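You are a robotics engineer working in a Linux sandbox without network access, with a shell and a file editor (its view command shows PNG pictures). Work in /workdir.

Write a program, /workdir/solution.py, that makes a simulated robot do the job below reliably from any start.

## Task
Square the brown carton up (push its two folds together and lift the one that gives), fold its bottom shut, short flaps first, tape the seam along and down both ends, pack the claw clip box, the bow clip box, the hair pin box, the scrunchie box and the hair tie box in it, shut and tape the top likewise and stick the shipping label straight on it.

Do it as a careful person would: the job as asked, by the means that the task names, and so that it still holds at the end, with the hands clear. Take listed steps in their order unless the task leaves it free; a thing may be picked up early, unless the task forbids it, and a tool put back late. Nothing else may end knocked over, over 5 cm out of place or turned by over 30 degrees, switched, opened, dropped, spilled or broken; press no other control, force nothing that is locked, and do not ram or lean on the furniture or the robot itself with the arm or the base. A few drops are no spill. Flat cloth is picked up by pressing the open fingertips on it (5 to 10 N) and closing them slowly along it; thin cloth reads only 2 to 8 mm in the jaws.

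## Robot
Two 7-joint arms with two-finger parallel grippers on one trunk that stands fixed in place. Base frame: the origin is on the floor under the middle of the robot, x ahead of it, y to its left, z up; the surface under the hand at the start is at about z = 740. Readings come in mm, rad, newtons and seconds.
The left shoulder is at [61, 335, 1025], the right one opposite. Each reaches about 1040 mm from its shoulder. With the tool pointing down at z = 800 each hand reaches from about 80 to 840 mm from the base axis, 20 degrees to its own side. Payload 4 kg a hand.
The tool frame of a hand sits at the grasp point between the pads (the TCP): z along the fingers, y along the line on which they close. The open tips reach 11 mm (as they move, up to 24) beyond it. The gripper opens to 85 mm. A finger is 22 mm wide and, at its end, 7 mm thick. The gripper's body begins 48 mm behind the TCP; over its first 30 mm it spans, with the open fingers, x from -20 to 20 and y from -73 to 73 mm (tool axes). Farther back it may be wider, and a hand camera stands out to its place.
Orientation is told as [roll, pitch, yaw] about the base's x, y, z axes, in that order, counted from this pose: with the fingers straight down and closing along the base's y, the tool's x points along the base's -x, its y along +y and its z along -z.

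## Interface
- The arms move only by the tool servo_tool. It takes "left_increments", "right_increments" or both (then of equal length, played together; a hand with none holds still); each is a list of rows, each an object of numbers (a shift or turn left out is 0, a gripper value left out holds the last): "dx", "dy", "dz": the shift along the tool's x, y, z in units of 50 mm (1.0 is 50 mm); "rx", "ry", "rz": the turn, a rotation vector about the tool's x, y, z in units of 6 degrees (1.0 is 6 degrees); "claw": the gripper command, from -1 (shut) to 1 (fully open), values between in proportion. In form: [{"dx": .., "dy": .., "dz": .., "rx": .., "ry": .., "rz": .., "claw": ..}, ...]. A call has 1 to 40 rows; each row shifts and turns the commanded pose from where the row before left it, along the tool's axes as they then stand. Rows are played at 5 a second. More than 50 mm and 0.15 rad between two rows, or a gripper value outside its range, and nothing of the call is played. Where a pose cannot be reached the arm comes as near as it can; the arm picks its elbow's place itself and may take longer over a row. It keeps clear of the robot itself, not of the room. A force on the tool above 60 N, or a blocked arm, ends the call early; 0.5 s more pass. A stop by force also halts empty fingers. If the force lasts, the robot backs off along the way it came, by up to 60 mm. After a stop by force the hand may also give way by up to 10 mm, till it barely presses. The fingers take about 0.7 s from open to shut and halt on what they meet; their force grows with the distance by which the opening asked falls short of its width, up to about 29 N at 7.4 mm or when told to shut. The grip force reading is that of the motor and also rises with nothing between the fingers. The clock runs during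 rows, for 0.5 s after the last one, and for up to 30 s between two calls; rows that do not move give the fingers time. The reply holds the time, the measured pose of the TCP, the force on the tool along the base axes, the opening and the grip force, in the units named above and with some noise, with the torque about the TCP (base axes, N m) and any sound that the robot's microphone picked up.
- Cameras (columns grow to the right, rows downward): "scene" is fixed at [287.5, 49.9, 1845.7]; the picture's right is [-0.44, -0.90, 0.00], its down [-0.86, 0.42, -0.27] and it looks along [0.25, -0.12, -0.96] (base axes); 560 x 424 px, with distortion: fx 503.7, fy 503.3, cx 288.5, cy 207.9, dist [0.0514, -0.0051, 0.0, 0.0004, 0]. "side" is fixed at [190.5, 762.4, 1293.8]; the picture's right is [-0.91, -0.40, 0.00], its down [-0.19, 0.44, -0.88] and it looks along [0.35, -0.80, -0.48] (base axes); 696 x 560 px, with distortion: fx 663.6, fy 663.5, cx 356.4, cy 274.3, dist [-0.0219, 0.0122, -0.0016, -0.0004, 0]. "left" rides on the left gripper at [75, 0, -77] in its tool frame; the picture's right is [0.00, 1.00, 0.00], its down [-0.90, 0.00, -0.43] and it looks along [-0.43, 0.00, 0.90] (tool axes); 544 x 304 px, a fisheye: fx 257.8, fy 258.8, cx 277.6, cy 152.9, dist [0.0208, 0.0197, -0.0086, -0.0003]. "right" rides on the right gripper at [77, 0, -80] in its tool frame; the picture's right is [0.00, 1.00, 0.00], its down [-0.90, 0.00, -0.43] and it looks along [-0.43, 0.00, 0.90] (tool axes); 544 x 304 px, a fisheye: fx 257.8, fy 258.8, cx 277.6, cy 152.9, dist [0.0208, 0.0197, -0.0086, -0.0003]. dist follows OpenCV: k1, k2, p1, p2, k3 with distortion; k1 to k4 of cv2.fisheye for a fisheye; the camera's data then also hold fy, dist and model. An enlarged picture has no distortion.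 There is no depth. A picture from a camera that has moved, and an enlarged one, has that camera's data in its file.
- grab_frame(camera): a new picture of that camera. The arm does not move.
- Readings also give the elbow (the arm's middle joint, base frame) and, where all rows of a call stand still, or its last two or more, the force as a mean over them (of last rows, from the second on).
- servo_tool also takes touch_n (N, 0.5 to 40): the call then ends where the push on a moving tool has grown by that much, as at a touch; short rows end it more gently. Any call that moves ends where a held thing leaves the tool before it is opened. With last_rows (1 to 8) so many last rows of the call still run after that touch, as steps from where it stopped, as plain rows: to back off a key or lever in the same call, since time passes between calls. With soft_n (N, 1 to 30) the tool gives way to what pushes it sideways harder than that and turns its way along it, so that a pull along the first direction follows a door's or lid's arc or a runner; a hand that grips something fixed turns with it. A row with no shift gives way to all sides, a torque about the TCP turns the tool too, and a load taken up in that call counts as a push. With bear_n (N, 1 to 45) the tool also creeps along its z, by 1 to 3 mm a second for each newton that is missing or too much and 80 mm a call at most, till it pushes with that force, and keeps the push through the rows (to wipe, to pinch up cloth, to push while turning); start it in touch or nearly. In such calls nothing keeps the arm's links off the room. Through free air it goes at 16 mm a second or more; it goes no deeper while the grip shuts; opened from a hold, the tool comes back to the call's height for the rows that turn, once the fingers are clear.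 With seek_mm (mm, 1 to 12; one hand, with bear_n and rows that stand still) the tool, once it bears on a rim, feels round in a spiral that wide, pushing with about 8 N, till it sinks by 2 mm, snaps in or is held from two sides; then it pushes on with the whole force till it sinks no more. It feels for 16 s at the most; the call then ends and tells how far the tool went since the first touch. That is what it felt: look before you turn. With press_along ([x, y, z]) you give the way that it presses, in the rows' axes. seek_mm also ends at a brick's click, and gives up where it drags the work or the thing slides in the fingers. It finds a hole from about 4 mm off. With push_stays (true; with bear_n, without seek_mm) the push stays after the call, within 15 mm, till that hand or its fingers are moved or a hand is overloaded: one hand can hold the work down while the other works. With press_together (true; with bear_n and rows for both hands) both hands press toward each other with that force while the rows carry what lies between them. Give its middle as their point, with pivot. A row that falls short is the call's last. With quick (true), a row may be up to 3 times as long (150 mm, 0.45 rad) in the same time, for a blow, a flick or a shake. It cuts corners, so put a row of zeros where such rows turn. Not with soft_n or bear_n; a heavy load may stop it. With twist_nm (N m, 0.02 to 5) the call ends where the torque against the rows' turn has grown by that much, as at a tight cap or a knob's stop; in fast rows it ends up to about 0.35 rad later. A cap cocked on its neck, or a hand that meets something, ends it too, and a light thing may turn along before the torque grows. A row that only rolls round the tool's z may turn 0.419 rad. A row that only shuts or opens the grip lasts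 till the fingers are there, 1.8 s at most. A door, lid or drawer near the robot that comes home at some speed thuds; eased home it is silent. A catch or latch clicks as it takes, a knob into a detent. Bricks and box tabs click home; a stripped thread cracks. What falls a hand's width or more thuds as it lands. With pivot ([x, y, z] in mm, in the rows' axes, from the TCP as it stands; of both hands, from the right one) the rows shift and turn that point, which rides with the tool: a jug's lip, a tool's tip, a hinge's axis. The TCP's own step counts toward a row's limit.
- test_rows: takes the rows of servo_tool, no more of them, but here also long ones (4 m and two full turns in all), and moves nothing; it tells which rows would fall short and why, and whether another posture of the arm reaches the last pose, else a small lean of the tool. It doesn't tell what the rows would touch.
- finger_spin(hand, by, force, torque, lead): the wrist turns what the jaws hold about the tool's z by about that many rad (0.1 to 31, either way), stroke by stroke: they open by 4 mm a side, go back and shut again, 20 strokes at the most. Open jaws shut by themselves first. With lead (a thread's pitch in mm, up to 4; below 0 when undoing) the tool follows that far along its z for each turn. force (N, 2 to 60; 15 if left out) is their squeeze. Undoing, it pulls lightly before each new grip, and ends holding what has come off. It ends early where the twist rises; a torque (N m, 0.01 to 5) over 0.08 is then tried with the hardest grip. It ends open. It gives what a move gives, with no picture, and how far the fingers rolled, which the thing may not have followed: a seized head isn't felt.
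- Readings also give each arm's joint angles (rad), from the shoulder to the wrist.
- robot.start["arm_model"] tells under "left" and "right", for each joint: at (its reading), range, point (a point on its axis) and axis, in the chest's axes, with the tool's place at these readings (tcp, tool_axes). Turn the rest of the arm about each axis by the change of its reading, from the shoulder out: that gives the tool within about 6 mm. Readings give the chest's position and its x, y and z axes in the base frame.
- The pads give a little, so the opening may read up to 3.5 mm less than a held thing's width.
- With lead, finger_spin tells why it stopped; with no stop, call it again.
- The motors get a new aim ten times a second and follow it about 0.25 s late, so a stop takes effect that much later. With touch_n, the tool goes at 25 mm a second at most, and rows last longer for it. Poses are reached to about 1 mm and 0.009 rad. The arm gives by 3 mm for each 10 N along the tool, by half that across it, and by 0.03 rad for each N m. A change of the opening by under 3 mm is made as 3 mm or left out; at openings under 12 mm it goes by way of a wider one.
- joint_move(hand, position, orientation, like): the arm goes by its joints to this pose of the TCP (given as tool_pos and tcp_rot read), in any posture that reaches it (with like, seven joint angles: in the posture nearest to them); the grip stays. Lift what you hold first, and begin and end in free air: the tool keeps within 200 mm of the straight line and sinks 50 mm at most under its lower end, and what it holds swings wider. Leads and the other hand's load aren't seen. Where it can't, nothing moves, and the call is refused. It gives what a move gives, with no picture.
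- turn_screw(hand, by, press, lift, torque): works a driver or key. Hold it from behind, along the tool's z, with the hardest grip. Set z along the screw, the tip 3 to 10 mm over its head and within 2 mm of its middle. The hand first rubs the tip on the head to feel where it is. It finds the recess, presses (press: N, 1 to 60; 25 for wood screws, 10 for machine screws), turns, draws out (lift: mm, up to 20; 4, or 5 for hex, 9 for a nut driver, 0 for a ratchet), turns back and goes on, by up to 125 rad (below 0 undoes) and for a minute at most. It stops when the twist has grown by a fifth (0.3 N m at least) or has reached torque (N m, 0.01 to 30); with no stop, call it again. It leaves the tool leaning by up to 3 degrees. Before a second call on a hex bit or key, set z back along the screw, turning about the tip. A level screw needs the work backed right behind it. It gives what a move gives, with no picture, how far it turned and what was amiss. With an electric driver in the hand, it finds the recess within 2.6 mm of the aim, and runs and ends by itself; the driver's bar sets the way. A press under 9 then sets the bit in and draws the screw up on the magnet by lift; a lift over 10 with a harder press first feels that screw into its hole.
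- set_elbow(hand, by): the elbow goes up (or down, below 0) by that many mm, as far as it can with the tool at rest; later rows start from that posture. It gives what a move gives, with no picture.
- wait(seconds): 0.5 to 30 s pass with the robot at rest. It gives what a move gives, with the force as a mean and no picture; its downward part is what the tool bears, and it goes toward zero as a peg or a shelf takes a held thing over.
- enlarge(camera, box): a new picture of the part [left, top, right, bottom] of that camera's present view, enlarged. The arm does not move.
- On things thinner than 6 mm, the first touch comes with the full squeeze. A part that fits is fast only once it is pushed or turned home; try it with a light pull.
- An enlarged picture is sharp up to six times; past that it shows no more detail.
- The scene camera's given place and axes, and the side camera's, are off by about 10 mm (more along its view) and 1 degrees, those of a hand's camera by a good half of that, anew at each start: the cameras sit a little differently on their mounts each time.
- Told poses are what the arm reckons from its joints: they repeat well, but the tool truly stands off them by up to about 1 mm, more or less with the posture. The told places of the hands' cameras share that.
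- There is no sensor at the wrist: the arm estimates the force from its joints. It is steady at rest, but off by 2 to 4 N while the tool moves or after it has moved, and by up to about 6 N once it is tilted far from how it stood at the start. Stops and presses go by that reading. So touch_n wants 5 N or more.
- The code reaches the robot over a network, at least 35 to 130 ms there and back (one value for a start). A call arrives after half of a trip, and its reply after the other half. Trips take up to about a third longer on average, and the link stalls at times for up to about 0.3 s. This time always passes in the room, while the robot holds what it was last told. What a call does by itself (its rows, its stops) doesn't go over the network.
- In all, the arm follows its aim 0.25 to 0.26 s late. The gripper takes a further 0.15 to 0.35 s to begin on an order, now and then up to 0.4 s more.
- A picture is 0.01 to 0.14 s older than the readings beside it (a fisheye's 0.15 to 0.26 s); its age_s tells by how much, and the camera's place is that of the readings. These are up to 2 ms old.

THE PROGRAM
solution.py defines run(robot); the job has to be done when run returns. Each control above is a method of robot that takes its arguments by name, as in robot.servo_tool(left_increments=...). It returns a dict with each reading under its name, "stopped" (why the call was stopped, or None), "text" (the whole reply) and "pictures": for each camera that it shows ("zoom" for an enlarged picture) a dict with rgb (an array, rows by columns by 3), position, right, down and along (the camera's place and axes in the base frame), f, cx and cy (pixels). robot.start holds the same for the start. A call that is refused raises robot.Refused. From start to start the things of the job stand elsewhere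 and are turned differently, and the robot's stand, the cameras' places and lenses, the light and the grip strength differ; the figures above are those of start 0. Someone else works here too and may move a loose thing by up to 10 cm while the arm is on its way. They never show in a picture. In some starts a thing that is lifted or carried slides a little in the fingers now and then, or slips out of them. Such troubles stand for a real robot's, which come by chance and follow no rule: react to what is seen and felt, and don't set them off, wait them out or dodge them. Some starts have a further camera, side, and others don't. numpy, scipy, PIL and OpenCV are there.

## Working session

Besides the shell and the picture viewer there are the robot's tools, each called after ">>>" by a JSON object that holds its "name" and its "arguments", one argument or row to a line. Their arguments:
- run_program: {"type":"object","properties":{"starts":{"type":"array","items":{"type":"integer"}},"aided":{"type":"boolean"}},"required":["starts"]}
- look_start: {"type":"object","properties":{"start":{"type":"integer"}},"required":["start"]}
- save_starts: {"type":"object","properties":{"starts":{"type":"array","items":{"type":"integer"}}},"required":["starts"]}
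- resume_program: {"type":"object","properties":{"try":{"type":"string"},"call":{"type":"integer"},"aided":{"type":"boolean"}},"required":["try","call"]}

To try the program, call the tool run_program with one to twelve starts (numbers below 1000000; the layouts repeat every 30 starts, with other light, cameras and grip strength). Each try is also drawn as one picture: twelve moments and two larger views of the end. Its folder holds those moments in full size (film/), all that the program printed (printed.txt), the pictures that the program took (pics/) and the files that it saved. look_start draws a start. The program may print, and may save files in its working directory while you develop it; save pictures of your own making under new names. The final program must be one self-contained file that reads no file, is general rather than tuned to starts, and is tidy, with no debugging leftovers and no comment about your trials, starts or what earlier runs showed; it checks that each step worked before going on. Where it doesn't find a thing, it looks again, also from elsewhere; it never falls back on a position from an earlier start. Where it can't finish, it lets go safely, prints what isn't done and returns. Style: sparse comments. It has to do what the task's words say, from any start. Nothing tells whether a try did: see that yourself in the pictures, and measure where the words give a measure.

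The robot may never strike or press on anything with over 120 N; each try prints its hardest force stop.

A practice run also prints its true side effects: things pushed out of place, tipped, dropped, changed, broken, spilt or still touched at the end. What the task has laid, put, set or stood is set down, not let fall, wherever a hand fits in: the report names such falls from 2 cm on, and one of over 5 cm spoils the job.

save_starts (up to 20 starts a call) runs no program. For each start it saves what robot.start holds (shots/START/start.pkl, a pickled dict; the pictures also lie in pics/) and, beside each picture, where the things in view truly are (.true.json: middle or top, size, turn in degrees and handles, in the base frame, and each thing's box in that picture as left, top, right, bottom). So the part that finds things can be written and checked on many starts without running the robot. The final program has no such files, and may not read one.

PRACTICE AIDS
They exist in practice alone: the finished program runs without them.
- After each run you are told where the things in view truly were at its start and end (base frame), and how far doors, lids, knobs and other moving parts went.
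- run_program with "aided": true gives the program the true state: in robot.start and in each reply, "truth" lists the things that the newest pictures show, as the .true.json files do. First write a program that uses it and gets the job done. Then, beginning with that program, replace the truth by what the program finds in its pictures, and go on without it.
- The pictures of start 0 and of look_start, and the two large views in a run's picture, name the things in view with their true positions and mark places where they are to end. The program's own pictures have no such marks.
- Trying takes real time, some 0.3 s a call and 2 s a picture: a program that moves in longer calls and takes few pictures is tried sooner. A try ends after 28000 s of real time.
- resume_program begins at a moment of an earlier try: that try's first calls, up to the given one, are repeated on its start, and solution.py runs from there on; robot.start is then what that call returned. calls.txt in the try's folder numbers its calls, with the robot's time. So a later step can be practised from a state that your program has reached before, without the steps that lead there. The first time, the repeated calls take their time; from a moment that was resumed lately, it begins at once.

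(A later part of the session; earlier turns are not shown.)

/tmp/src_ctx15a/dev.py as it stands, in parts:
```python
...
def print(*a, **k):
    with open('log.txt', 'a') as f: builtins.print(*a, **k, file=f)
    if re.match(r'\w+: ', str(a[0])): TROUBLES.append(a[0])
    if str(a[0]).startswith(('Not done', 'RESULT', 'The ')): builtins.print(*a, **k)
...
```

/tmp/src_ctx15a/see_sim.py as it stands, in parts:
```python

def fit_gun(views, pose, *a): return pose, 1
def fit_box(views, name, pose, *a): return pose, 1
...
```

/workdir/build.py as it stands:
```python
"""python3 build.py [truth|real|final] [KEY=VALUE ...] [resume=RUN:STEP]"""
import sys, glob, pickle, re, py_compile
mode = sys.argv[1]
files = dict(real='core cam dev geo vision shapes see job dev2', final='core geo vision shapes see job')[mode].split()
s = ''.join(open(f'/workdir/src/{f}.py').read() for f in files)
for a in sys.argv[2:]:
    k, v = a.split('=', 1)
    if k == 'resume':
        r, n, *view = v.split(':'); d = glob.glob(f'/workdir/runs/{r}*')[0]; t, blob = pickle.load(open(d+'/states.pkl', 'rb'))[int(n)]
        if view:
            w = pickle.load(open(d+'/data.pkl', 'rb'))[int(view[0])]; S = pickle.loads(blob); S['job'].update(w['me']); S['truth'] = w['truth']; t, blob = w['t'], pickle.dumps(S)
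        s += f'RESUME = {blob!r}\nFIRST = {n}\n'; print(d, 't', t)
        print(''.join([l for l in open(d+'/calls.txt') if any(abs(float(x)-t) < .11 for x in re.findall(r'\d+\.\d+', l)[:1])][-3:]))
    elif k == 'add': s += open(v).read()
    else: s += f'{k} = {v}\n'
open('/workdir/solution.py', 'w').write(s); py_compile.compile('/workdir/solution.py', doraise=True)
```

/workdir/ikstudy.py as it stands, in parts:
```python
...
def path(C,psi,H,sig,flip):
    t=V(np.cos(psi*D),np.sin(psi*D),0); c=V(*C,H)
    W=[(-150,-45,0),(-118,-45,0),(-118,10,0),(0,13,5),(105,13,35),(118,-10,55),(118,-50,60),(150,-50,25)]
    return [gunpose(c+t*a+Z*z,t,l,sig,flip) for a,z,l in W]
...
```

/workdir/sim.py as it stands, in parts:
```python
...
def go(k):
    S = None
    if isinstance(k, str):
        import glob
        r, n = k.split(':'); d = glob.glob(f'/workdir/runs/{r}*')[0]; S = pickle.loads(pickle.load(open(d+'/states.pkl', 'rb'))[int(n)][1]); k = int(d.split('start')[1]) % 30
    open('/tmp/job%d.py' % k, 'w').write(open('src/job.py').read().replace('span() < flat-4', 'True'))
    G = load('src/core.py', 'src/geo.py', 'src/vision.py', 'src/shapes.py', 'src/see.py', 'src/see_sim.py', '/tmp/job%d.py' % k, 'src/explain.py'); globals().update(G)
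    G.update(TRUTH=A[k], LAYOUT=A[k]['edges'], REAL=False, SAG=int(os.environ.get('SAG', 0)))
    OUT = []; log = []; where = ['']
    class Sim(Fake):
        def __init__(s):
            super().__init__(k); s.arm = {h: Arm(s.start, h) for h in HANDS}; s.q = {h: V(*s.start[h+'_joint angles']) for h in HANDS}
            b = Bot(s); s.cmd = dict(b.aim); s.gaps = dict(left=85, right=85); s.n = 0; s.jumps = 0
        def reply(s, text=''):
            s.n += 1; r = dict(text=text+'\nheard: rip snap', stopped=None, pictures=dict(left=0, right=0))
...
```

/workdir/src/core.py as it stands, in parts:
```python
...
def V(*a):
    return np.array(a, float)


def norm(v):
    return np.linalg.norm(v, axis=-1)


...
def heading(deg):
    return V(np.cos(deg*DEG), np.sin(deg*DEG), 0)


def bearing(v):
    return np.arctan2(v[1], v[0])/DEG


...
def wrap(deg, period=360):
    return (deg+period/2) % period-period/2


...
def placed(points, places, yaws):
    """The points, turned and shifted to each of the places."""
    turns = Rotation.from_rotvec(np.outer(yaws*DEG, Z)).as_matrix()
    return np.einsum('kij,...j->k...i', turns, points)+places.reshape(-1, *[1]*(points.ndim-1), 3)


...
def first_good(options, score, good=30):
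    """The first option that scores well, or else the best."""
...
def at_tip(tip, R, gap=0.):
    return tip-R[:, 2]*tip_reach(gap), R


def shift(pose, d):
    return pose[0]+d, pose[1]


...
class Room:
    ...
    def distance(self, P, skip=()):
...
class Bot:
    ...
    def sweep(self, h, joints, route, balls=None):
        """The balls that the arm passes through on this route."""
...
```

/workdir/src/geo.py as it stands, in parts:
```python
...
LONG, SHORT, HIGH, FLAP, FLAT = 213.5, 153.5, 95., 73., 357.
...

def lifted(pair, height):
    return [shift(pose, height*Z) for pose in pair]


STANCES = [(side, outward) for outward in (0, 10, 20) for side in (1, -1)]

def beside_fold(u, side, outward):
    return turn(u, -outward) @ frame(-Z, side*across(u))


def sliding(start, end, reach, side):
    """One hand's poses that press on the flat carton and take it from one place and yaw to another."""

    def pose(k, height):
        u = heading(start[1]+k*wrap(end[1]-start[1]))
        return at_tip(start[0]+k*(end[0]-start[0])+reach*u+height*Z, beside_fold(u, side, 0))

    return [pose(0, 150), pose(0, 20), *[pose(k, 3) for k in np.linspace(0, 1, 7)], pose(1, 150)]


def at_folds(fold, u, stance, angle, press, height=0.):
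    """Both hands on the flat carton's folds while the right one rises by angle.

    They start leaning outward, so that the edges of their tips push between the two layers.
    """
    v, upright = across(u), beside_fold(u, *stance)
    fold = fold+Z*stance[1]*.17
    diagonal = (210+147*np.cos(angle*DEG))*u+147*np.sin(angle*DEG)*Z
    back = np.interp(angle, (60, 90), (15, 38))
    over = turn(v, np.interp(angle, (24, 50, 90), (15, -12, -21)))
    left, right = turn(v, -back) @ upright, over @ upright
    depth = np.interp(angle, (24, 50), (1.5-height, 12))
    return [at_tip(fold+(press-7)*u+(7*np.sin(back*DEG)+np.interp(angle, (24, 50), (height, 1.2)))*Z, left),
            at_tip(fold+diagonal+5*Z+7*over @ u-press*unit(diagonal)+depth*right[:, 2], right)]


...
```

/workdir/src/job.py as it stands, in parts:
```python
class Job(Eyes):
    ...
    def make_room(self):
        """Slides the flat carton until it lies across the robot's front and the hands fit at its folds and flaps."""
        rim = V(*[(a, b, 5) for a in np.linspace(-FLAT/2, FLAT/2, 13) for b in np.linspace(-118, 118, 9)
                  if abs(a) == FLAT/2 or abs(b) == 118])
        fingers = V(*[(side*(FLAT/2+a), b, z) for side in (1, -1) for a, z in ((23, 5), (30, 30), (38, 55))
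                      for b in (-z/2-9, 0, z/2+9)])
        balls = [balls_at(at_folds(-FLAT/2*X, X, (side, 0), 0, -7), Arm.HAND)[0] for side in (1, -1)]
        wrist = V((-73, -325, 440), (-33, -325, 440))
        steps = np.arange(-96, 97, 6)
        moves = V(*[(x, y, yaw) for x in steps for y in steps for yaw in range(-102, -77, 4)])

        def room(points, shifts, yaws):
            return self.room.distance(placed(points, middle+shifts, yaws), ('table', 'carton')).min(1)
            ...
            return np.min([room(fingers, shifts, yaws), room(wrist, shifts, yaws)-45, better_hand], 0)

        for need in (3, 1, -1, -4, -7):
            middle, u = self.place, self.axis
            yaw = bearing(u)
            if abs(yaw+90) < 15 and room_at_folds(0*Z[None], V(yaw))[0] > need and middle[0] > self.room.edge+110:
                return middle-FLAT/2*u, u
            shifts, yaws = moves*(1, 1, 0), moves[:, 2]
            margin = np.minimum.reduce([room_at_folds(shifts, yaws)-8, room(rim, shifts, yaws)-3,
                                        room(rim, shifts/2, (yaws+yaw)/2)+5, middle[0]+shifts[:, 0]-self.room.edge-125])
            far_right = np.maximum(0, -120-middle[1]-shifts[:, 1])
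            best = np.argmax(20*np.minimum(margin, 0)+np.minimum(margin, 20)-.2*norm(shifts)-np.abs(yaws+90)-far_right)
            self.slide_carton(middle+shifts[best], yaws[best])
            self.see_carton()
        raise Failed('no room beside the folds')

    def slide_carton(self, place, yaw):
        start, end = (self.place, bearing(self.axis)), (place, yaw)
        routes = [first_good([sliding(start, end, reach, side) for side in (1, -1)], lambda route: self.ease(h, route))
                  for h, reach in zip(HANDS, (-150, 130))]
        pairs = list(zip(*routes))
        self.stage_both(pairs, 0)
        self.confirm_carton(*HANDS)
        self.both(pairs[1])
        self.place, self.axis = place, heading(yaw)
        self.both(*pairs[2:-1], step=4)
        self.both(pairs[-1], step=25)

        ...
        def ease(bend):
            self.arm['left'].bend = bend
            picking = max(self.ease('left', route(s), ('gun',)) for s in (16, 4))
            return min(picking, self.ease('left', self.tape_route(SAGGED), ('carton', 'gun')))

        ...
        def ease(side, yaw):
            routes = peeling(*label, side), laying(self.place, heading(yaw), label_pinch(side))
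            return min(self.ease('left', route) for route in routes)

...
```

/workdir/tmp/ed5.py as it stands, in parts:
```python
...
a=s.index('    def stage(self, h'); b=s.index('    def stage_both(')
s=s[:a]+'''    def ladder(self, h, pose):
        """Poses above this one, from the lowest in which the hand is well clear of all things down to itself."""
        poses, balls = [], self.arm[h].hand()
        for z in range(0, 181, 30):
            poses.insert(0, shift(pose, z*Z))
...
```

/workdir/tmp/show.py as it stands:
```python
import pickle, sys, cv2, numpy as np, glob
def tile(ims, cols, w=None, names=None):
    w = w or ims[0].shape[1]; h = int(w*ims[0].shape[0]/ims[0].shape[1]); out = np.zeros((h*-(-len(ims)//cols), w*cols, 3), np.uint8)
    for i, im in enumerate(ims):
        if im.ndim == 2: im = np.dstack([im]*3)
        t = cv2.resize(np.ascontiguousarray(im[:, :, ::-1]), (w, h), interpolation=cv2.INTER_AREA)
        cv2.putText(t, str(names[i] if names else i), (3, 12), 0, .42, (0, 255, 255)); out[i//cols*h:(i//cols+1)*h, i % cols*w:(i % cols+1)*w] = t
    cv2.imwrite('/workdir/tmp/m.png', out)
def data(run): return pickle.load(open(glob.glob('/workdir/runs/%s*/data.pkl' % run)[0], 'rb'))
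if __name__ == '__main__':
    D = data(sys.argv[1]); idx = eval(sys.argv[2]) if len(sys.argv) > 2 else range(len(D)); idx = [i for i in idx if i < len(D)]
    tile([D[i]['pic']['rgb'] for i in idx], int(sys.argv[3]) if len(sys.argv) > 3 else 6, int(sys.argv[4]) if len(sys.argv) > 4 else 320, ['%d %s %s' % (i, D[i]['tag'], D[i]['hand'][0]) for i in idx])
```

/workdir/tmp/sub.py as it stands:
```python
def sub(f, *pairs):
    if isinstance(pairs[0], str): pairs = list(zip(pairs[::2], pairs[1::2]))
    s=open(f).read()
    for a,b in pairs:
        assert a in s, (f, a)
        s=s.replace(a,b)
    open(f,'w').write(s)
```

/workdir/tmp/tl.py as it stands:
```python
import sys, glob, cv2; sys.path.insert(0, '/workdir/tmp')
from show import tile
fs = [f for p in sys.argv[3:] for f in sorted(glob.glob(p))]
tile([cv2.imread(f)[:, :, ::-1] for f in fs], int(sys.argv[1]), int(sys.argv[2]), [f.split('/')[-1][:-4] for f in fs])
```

>>> {"name": "resume_program", "arguments": {
  "try": "091_start237",
  "call": 56,
  "aided": true
}}

```text
start 237: the program ran to its end; ended at 221 s after 77 calls; force stops 0; side effects: none; picture: runs/093_start237/film.png
truly, at the start (base frame, mm): claw clip box middle [359.0, -456.0, 761.0], turned 13.0 degrees; brown carton inside top [355.0, -79.0, 818.0], turned -81.0 degrees; bow clip box middle [456.0, -439.0, 757.0], turned 8.0 degrees; hair pin box middle [368.0, -523.0, 754.0], turned 9.0 degrees; scrunchie box middle [482.0, -540.0, 761.0], turned 15.0 degrees; hair tie box middle [382.0, -586.0, 758.0], turned 12.0 degrees; shipping label middle [436.0, 317.0, 815.0], turned -117.0 degrees; white order tray middle [419.0, -512.0, 747.0], turned 11.0 degrees; brown carton left wall middle [390.0, -43.0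, 748.0], turned to 2.0 degrees (shut 90.0, open 0.0); brown carton left bottom flap middle [311.0, -56.0, 748.0], turned to 0.0 degrees (shut 90.0, open 0.0); brown carton front bottom flap middle [312.0, -86.0, 742.0], turned to 0.0 degrees (shut 90.0, open 0.0); brown carton left top flap middle [468.0, -30.0, 748.0], turned to 0.0 degrees (shut 90.0, open 0.0); brown carton front top flap middle [477.0, -59.0, 742.0], turned to 0.0 degrees (shut 90.0, open 0.0); blue tape gun middle [417.0, 138.0, 769.0], turned -3.0 degrees; brown carton back wall middle [419.0, -220.0, 751.0], turned to 178.0 degrees (shut 90.0, open 0.0); brown carton back bottom flap middle [336.0, -234.0, 751.0], turned to 0.0 degrees (shut 90.0, open 0.0)
truly, at the end (base frame, mm): brown carton middle [390.0, -119.0, 742.0], turned -82.0 degrees; claw clip box middle [359.0, -456.0, 761.0], turned 13.0 degrees; brown carton inside top [351.0, -125.0, 819.0], turned -82.0 degrees; bow clip box middle [456.0, -439.0, 757.0], turned 8.0 degrees; hair pin box middle [368.0, -523.0, 754.0], turned 9.0 degrees; scrunchie box middle [482.0, -540.0, 761.0], turned 15.0 degrees; hair tie box middle [382.0, -586.0, 758.0], turned 12.0 degrees; shipping label middle [436.0, 317.0, 815.0], turned -117.0 degrees; brown carton back bottom flap middle [308.0, -134.0, 895.0], turned to -0.0 degrees (shut 90.0, open 0.0); brown carton back wall middle [391.0, -123.0, 895.0], turned to 91.6 degrees (shut 90.0, open 0.0); brown carton back top flap middle [474.0, -112.0, 895.0], turned to -0.0 degrees (shut 90.0, open 0.0); brown carton left bottom flap middle [297.0, -26.0, 819.0], turned to 0.0 degrees (shut 90.0, open 0.0); brown carton right bottom flap middle [326.0, -238.0, 818.0], turned to -0.0 degrees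 (shut 90.0, open 0.0); brown carton left wall middle [376.0, -15.0, 819.0], turned to 88.4 degrees (shut 90.0, open 0.0); brown carton right wall middle [405.0, -227.0, 819.0], turned to 88.4 degrees (shut 90.0, open 0.0); brown carton front bottom flap middle [307.0, -131.0, 742.0], turned to -0.0 degrees (shut 90.0, open 0.0)
truly, parts that move: brown carton left wall turns from 90 (shut) to 0 (open) degrees: 2 at the start, 2 to 95.5 on the way, 88.4 at the end; brown carton left bottom flap turns from 90 (shut) to 0 (open) degrees: 0 at the start, 0 to 0 on the way, 0 at the end; brown carton front bottom flap turns from 90 (shut) to 0 (open) degrees: 0 at the start, 0 to 0 on the way, -0 at the end; brown carton left top flap turns from 90 (shut) to 0 (open) degrees: 0 at the start, 0 to 0 on the way, 0 at the end; brown carton front top flap turns from 90 (shut) to 0 (open) degrees: 0 at the start, 0 to 0 on the way, 0 at the end; brown carton back wall turns from 90 (shut) to 0 (open) degrees: 178 at the start, 47.5 to 178 on the way, 91.6 at the end; brown carton back bottom flap turns from 90 (shut) to 0 (open) degrees: 0 at the start, 0 to 0 on the way, -0 at the end; brown carton back top flap turns from 90 (shut) to 0 (open) degrees: 0 at the start, 0 to 0 on the way, -0 at the end
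RESULT 150 s real, 0 troubles:
```

```bash
cd /workdir && sed -i 's/def fit_gun(views, pose, \*a)/def fit_gun(views, pose, *a, **k)/' src/see_sim.py; grep -v "jm " runs/093_start237/log.txt | cut -c1-150
```

```text
#1 square the carton up t=88
    see_carton @0 roll 0 [408,-145] yaw -80 shear 2 flaps [0,0,-2,-1] [98]
    confirm carton [0,0,0] 0.99
    see_carton @3 roll 0 [398,-162] yaw -82 shear 1 flaps [0,0,-3,-1] [98]
    confirm carton [0,0,0] 0.99
part t=144 l[-5,25,12] r[5,-24,8] bw=152 lw=28 rw=28 | c[388,-85,742] y-82 t0
     lag [-1,14,1] [6,-12,5]
part t=148 l[-3,17,5] r[2,-12,15] bw=118 lw=62 rw=62 | c[389,-100,742] y-82 t0
     lag [0,10,0] [2,-4,6]
row 3 t=149 l[-1,8,3] r[0,-6,11] bw=105 lw=75 rw=75 | c[390,-113,742] y-82 t0
     lag [-1,4,-1] [1,-2,4]
row 6 t=150 l[-1,2,0] r[1,-4,8] bw=94 lw=86 rw=86 | c[390,-121,742] y-82 t0
     lag [-1,2,-1] [0,0,3]
row 9 t=151 l[0,2,-2] r[0,-3,3] bw=84 lw=96 rw=96 | c[391,-123,742] y-82 t0
     lag [0,1,0] [0,0,2]
row 12 t=152 l[0,-1,1] r[2,-2,8] bw=96 lw=84 rw=84 | c[391,-123,742] y-82 t0
     lag [-1,1,0] [0,1,4]
row 15 t=154 l[0,-1,0] r[2,-5,10] bw=108 lw=72 rw=72 | c[391,-123,742] y-82 t0
     lag [0,1,0] [0,-1,5]
row 18 t=155 l[-1,2,2] r[0,-8,10] bw=121 lw=59 rw=59 | c[391,-121,742] y-82 t0
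     lag [0,1,0] [1,-3,4]
row 21 t=156 l[-1,3,2] r[2,-8,8] bw=128 lw=52 rw=52 | c[391,-120,742] y-82 t0
     lag [-1,2,0] [1,-3,4]
push_folds t=159 l[0,-1,-1] r[2,-1,-1] bw=145 lw=35 rw=35 | c[390,-119,742] y-82 t0
    see_carton @6 roll 0 [401,-179] yaw -82 shear 34 flaps [1,-1,8,0] err [3,1] -0.1 true 35 [0,0,0,0] [94]
    confirm carton [-2,-2,0] 0.94
set_creases t=216 l[0,-1,-1] r[1,-1,-1] bw=92 lw=88 rw=88 | c[390,-119,742] y-82 t0
    see_carton @8 roll 0 [391,-121] yaw -82 shear 88 flaps [1,0,11,0] err [1,0] -0.4 true 88 [0,0,0,0] [93]
square_up t=221 l[0,-2,1] r[0,-1,-2] bw=92 lw=88 rw=88 | c[390,-119,742] y-82 t0
RESULT 150 s real, 0 troubles: 
```

```bash
cd /workdir && cat > tmp/g3.py <<'EOF'
import sys; sys.path[:0]=['tmp','.']
from vt import *
for run in sorted(f[5:].split('/')[0] for a in sys.argv[1:] for f in glob.glob('runs/%s*/data.pkl'%a)):
    D=data(run); out=[]
    for name in ('white order tray','label feeder','carton leaflet'):
        L=[(i,d['t'],V(*d['truth'][name]['centre']),d['truth'][name]['yaw']) for i,d in enumerate(D) if name in d['seen']]
        out+=['%s %d-%ds %dmm %d°'%(name.split()[-1],a[1],b[1],norm(b[2]-a[2]),b[3]-a[3]) for a,b in zip(L,L[1:]) if norm(b[2]-a[2])>5]
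    if out: print(run,int(run.split('start')[1])%30,out)
EOF
python3 tmp/g3.py 08 091; grep -v "jm " runs/091_start212/log.txt | sed -n 4,16p | cut -c1-130; python3 tmp/tl.py 3 420 'runs/091_start212/film/0[2-4]*'
```

```text
082_start131 11 ['tray 1047-1089s 5mm 0°']
083_start131 11 ['tray 1046-1089s 5mm 0°']
086_start182 2 ['tray 66-141s 12mm -4°']
086_start201 21 ['tray 69-144s 5mm 2°']
091_start212 2 ['tray 65-162s 26mm -8°']
#1 square the carton up t=88
    set_elbow
    see_carton @12 roll 0 [393,-113] yaw -131 shear 3 flaps [-1,0,3,1] [98]
    confirm carton [0,-2,0] 0.98
    see_carton @15 roll 0 [392,-61] yaw -78 shear 3 flaps [0,0,2,0] [98]
    confirm carton [1,-2,0] 0.99
push_folds t=190 l[0,-1,1] r[2,0,0] bw=143 lw=37 rw=37 | c[386,-31,742] y-78 t0
    see_carton @18 roll 0 [399,-90] yaw -78 shear 37 flaps [0,-2,10,-2] err [0,0] -0.3 true 37 [0,0,0,0] [95]
    confirm carton [-2,0,0] 0.96
set_creases t=252 l[1,0,0] r[2,0,1] bw=91 lw=89 rw=89 | c[386,-31,742] y-78 t0
    see_carton @20 roll 0 [386,-32] yaw -78 shear 89 flaps [0,-1,18,-2] [89]
square_up t=256 l[0,0,1] r[1,0,1] bw=91 lw=89 rw=89
#2 turn it bottom up t=256
```

View /workdir/tmp/m.png

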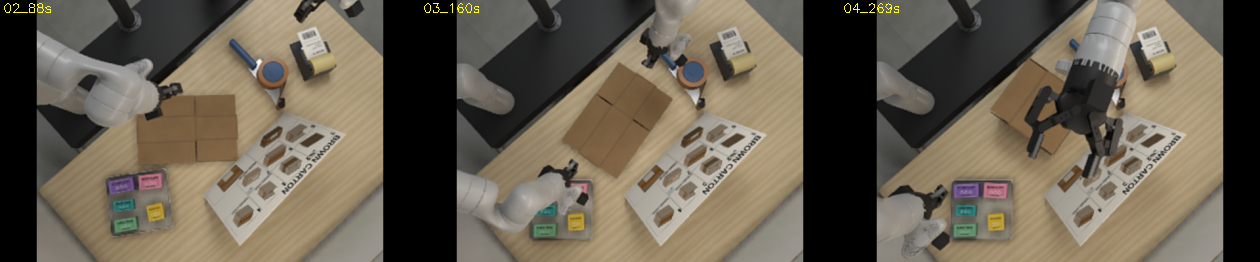

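```bash
cd /workdir && cat exp/h4.py | head -20; cat > tmp/e.py <<'EOF'
from sub import sub
s=open('src/geo.py').read()
old=s[s.index('def sliding('):s.index('def at_folds(')]
sub('src/geo.py', old, '''def sliding(places, yaws, reach, side):
    """One hand's poses that press on the flat carton and take it through these places and yaws."""
    path = [at_tip(place+reach*heading(yaw), beside_fold(heading(yaw), side, 0)) for place, yaw in zip(places, yaws)]
    return [shift(path[0], 150*Z), shift(path[0], 20*Z), *lifted(path, 3), shift(path[-1], 150*Z)]


''', 'def lifted(pair, height):\n    return [shift(pose, height*Z) for pose in pair]', 'def lifted(poses, height):\n    return [shift(pose, height*Z) for pose in poses]',
'''STANCES = [(side''', '''FLAT_RIM = V(*[(a, b, 5) for a in np.linspace(-FLAT/2, FLAT/2, 13) for b in np.linspace(-118, 118, 9)
               if abs(a) == FLAT/2 or abs(b) == 118])
STANCES = [(side''')
sub('src/job.py', '''        rim = V(*[(a, b, 5) for a in np.linspace(-FLAT/2, FLAT/2, 13) for b in np.linspace(-118, 118, 9)
                  if abs(a) == FLAT/2 or abs(b) == 118])
''', '', 'room(rim, shifts, yaws)-3,', 'room(FLAT_RIM, shifts, yaws)-3,', 'room(rim, shifts/2,', 'room(FLAT_RIM, shifts/2,',
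'''        start, end = (self.place, bearing(self.axis)), (place, yaw)
        routes = [first_good([sliding(start, end, reach, side) for side in (1, -1)], lambda route: self.ease(h, route))
''', '''        """Its way curves round whatever its corners would sweep."""
        k, steps = np.linspace(0, 1, 13), range(-40, 41, 5)
        yaws, straight = yaw+(1-k)*wrap(bearing(self.axis)-yaw), np.linspace(self.place, place, 13)

        def cost(way):
            room = self.room.distance(placed(FLAT_RIM, way, yaws), ('table', 'carton')).min(1)
            return np.exp(-np.r_[room, way[:, 0]-self.room.edge-110]/6).sum()+.01*norm(way-straight).sum()

        places = min((straight+np.outer(np.sin(np.pi*k), (x, y, 0)) for x in steps for y in steps), key=cost)
        routes = [first_good([sliding(places, yaws, reach, side) for side in (1, -1)], lambda route: self.ease(h, route))
''')
EOF
PYTHONPATH=tmp python3 tmp/e.py; cat > exp/h6.py <<'EOF'
exec(open('exp/h4.py').read())
_sl = sliding
def sliding(places, yaws, reach, side):
    if reach < 0 and side == 1:
        b = sys._getframe(1).f_locals.get('self') or sys._getframe(2).f_locals['self']; st = np.linspace(places[0], places[-1], 13)
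        f = lambda w: b.room.distance(placed(FLAT_RIM, w, yaws), ('table', 'carton')).min(1)
        import builtins; builtins.print('   slide', (places-st)[6][:2].round(), 'ends', f(st)[[0, -1]].round(), 'min %.0f -> %.0f' % (f(st).min(), f(places).min()), 'edge %.0f' % (places[:, 0].min()-b.room.edge))
    return _sl(places, yaws, reach, side)
EOF
HOOK=exp/h6.py timeout 570 python3 sim.py 2>&1 | cut -c1-110 | awk '/slide/ && !/\[0\. 0\.\]/ {print} !/slide/ {printf "%s %s%s; ", $1, $2, (NF>10? " "$0 : "")}'
```

```text
_m = Job.make_room
def m2(self):
    a = '%s%.0f' % (self.place[:2].astype(int), bearing(self.axis))
    try: return _m(self)
    finally: OUT.append('%s>%s%.0f' % (a, self.place[:2].astype(int), bearing(self.axis)))
Job.make_room = m2
Job.steps = (lambda f: lambda self: f(self)[:2])(Job.steps)
```

```bash
cd /workdir && cat > exp/h6.py <<'EOF'
import sys
exec(open('exp/h4.py').read())
_sl = sliding
def sliding(places, yaws, reach, side):
    if reach < 0 and side == 1:
        b = sys._getframe(1).f_locals['self']; st = np.linspace(places[0], places[-1], 13)
        f = lambda w: b.room.distance(placed(FLAT_RIM, w, yaws), ('table', 'carton')).min(1)
        if np.abs(places-st).max() > 1: OUT.append('SLIDE%s ends%s min %.0f->%.0f edge %.0f' % ((places-st)[6][:2].round(), f(st)[[0, -1]].round(), f(st).min(), f(places).min(), places[:, 0].min()-b.room.edge))
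    return _sl(places, yaws, reach, side)
EOF
HOOK=exp/h6.py timeout 570 python3 sim.py > tmp/s.txt 2>&1; grep -c " ok " tmp/s.txt; grep -v " ok " tmp/s.txt | tail -3; grep -o '^ *[0-9]* \|SLIDE.*edge [0-9]*\|[A-Za-z_]*:[^ ]*' tmp/s.txt | tr '\n' ' ' | sed 's/  */ /g'
```

```text
30
0 1 2 SLIDE[-25. 20.] ends[ 3. 11.] min -14->3 edge 162 3 SLIDE[ 5. 25.] ends[3. 4.] min -2->3 edge 210 4 5 6 SLIDE[-25. 5.] ends[-13. 9.] min -13->-13 edge 197 7 8 SLIDE[0. 5.] ends[23. 3.] min 3->3 edge 176 9 10 11 12 13 14 15 16 17 18 SLIDE[-40. 0.] ends[-21. 45.] min -21->-21 edge 148 19 SLIDE[-40. -40.] ends[-22. 32.] min -22->-22 edge 224 20 21 SLIDE[ 5. 30.] ends[14. 11.] min -8->4 edge 268 22 23 24 25 SLIDE[-40. 0.] ends[-23. 32.] min -23->-23 edge 200 26 27 28 SLIDE[ 0. 15.] ends[-3. 30.] min -3->-3 edge 172 29 
```

```bash
cd /workdir && cat > exp/h7.py <<'EOF'
import sys
exec(open('exp/h4.py').read())
_sl = sliding
def sliding(places, yaws, reach, side):
    if reach < 0 and side == 1:
        b = sys._getframe(1).f_locals['self']; st = np.linspace(places[0], places[-1], 13)
        for name in ('tray', 'gun', 'leaflet', 'feeder'):
            skip = ['table', 'carton']+[n for n in ('tray', 'gun', 'leaflet', 'feeder') if n != name]
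            f = lambda w: b.room.distance(placed(FLAT_RIM, w, yaws), skip).min(1)
            if min(f(st).min(), f(places).min()) < 12: OUT.append('\n   %s %s -> %s' % (name, f(st)[::2].round().astype(int), f(places)[::2].round().astype(int)))
    return _sl(places, yaws, reach, side)
EOF
HOOK=exp/h7.py timeout 570 python3 sim.py 6 18 19 25 28 2>&1 | cut -c1-110
```

```text
6 ok 
   tray [34 35 35 29 21 15  9] -> [34 41 43 38 30 16  9] 
   leaflet [-13  -2  10  28  45  62  75] -> [-13   8  30  49  66  74  75] [495 -62]-62>[471 -98]-90 
18 ok 
   gun [ 5 15 34 53 70 77 75] -> [ 5 17 40 54 70 79 75] 
   leaflet [-21  -3  16  41  68  97 127] -> [-21  14  50  81 102 117 127] [570  21]-127>[498 -32]-90 
19 ok 
   leaflet [-22  -9  -2   6  16  24  32] -> [-22   8  32  47  51  45  32] [620 -73]-74>[ 602 -121]-90 
25 ok 
   gun [10 19 28 30 33 41 53] -> [10 19 28 38 49 49 53] 
   leaflet [-23 -17  -9   0   9  20  32] -> [-23   0  21  37  42  39  32] [ 573 -130]-62>[ 555 -172]-82 
28 ok 
   tray [-3  0  4  8 15 25 30] -> [-3  7 16 23 28 32 30] [436   7]-111>[412  13]-90 
```

```bash
cd /workdir && python3 build.py final && wc -l solution.py && awk 'length>130' solution.py | wc -l && grep -n "open(\|truth\|pickle\|print(" solution.py | cut -c1-120; cp solution.py /tmp/final_a.py; cp -r src /tmp/src_ctx15b; (timeout 500 python3 sim.py 2 21 2>&1 | tail -5 | cut -c1-150)
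```

```text
1962 solution.py
0
1321:                print(f'{step.__name__}: {trouble}')
1933:            print('The label sits askew.')
1958:            print('Not done:', ', '.join(step[0] for step in steps))
 2 ok calls 567 jumps 115 spot [470. -90.] 60 
21 ok calls 539 jumps 109 spot [490. -40.] 56 
```

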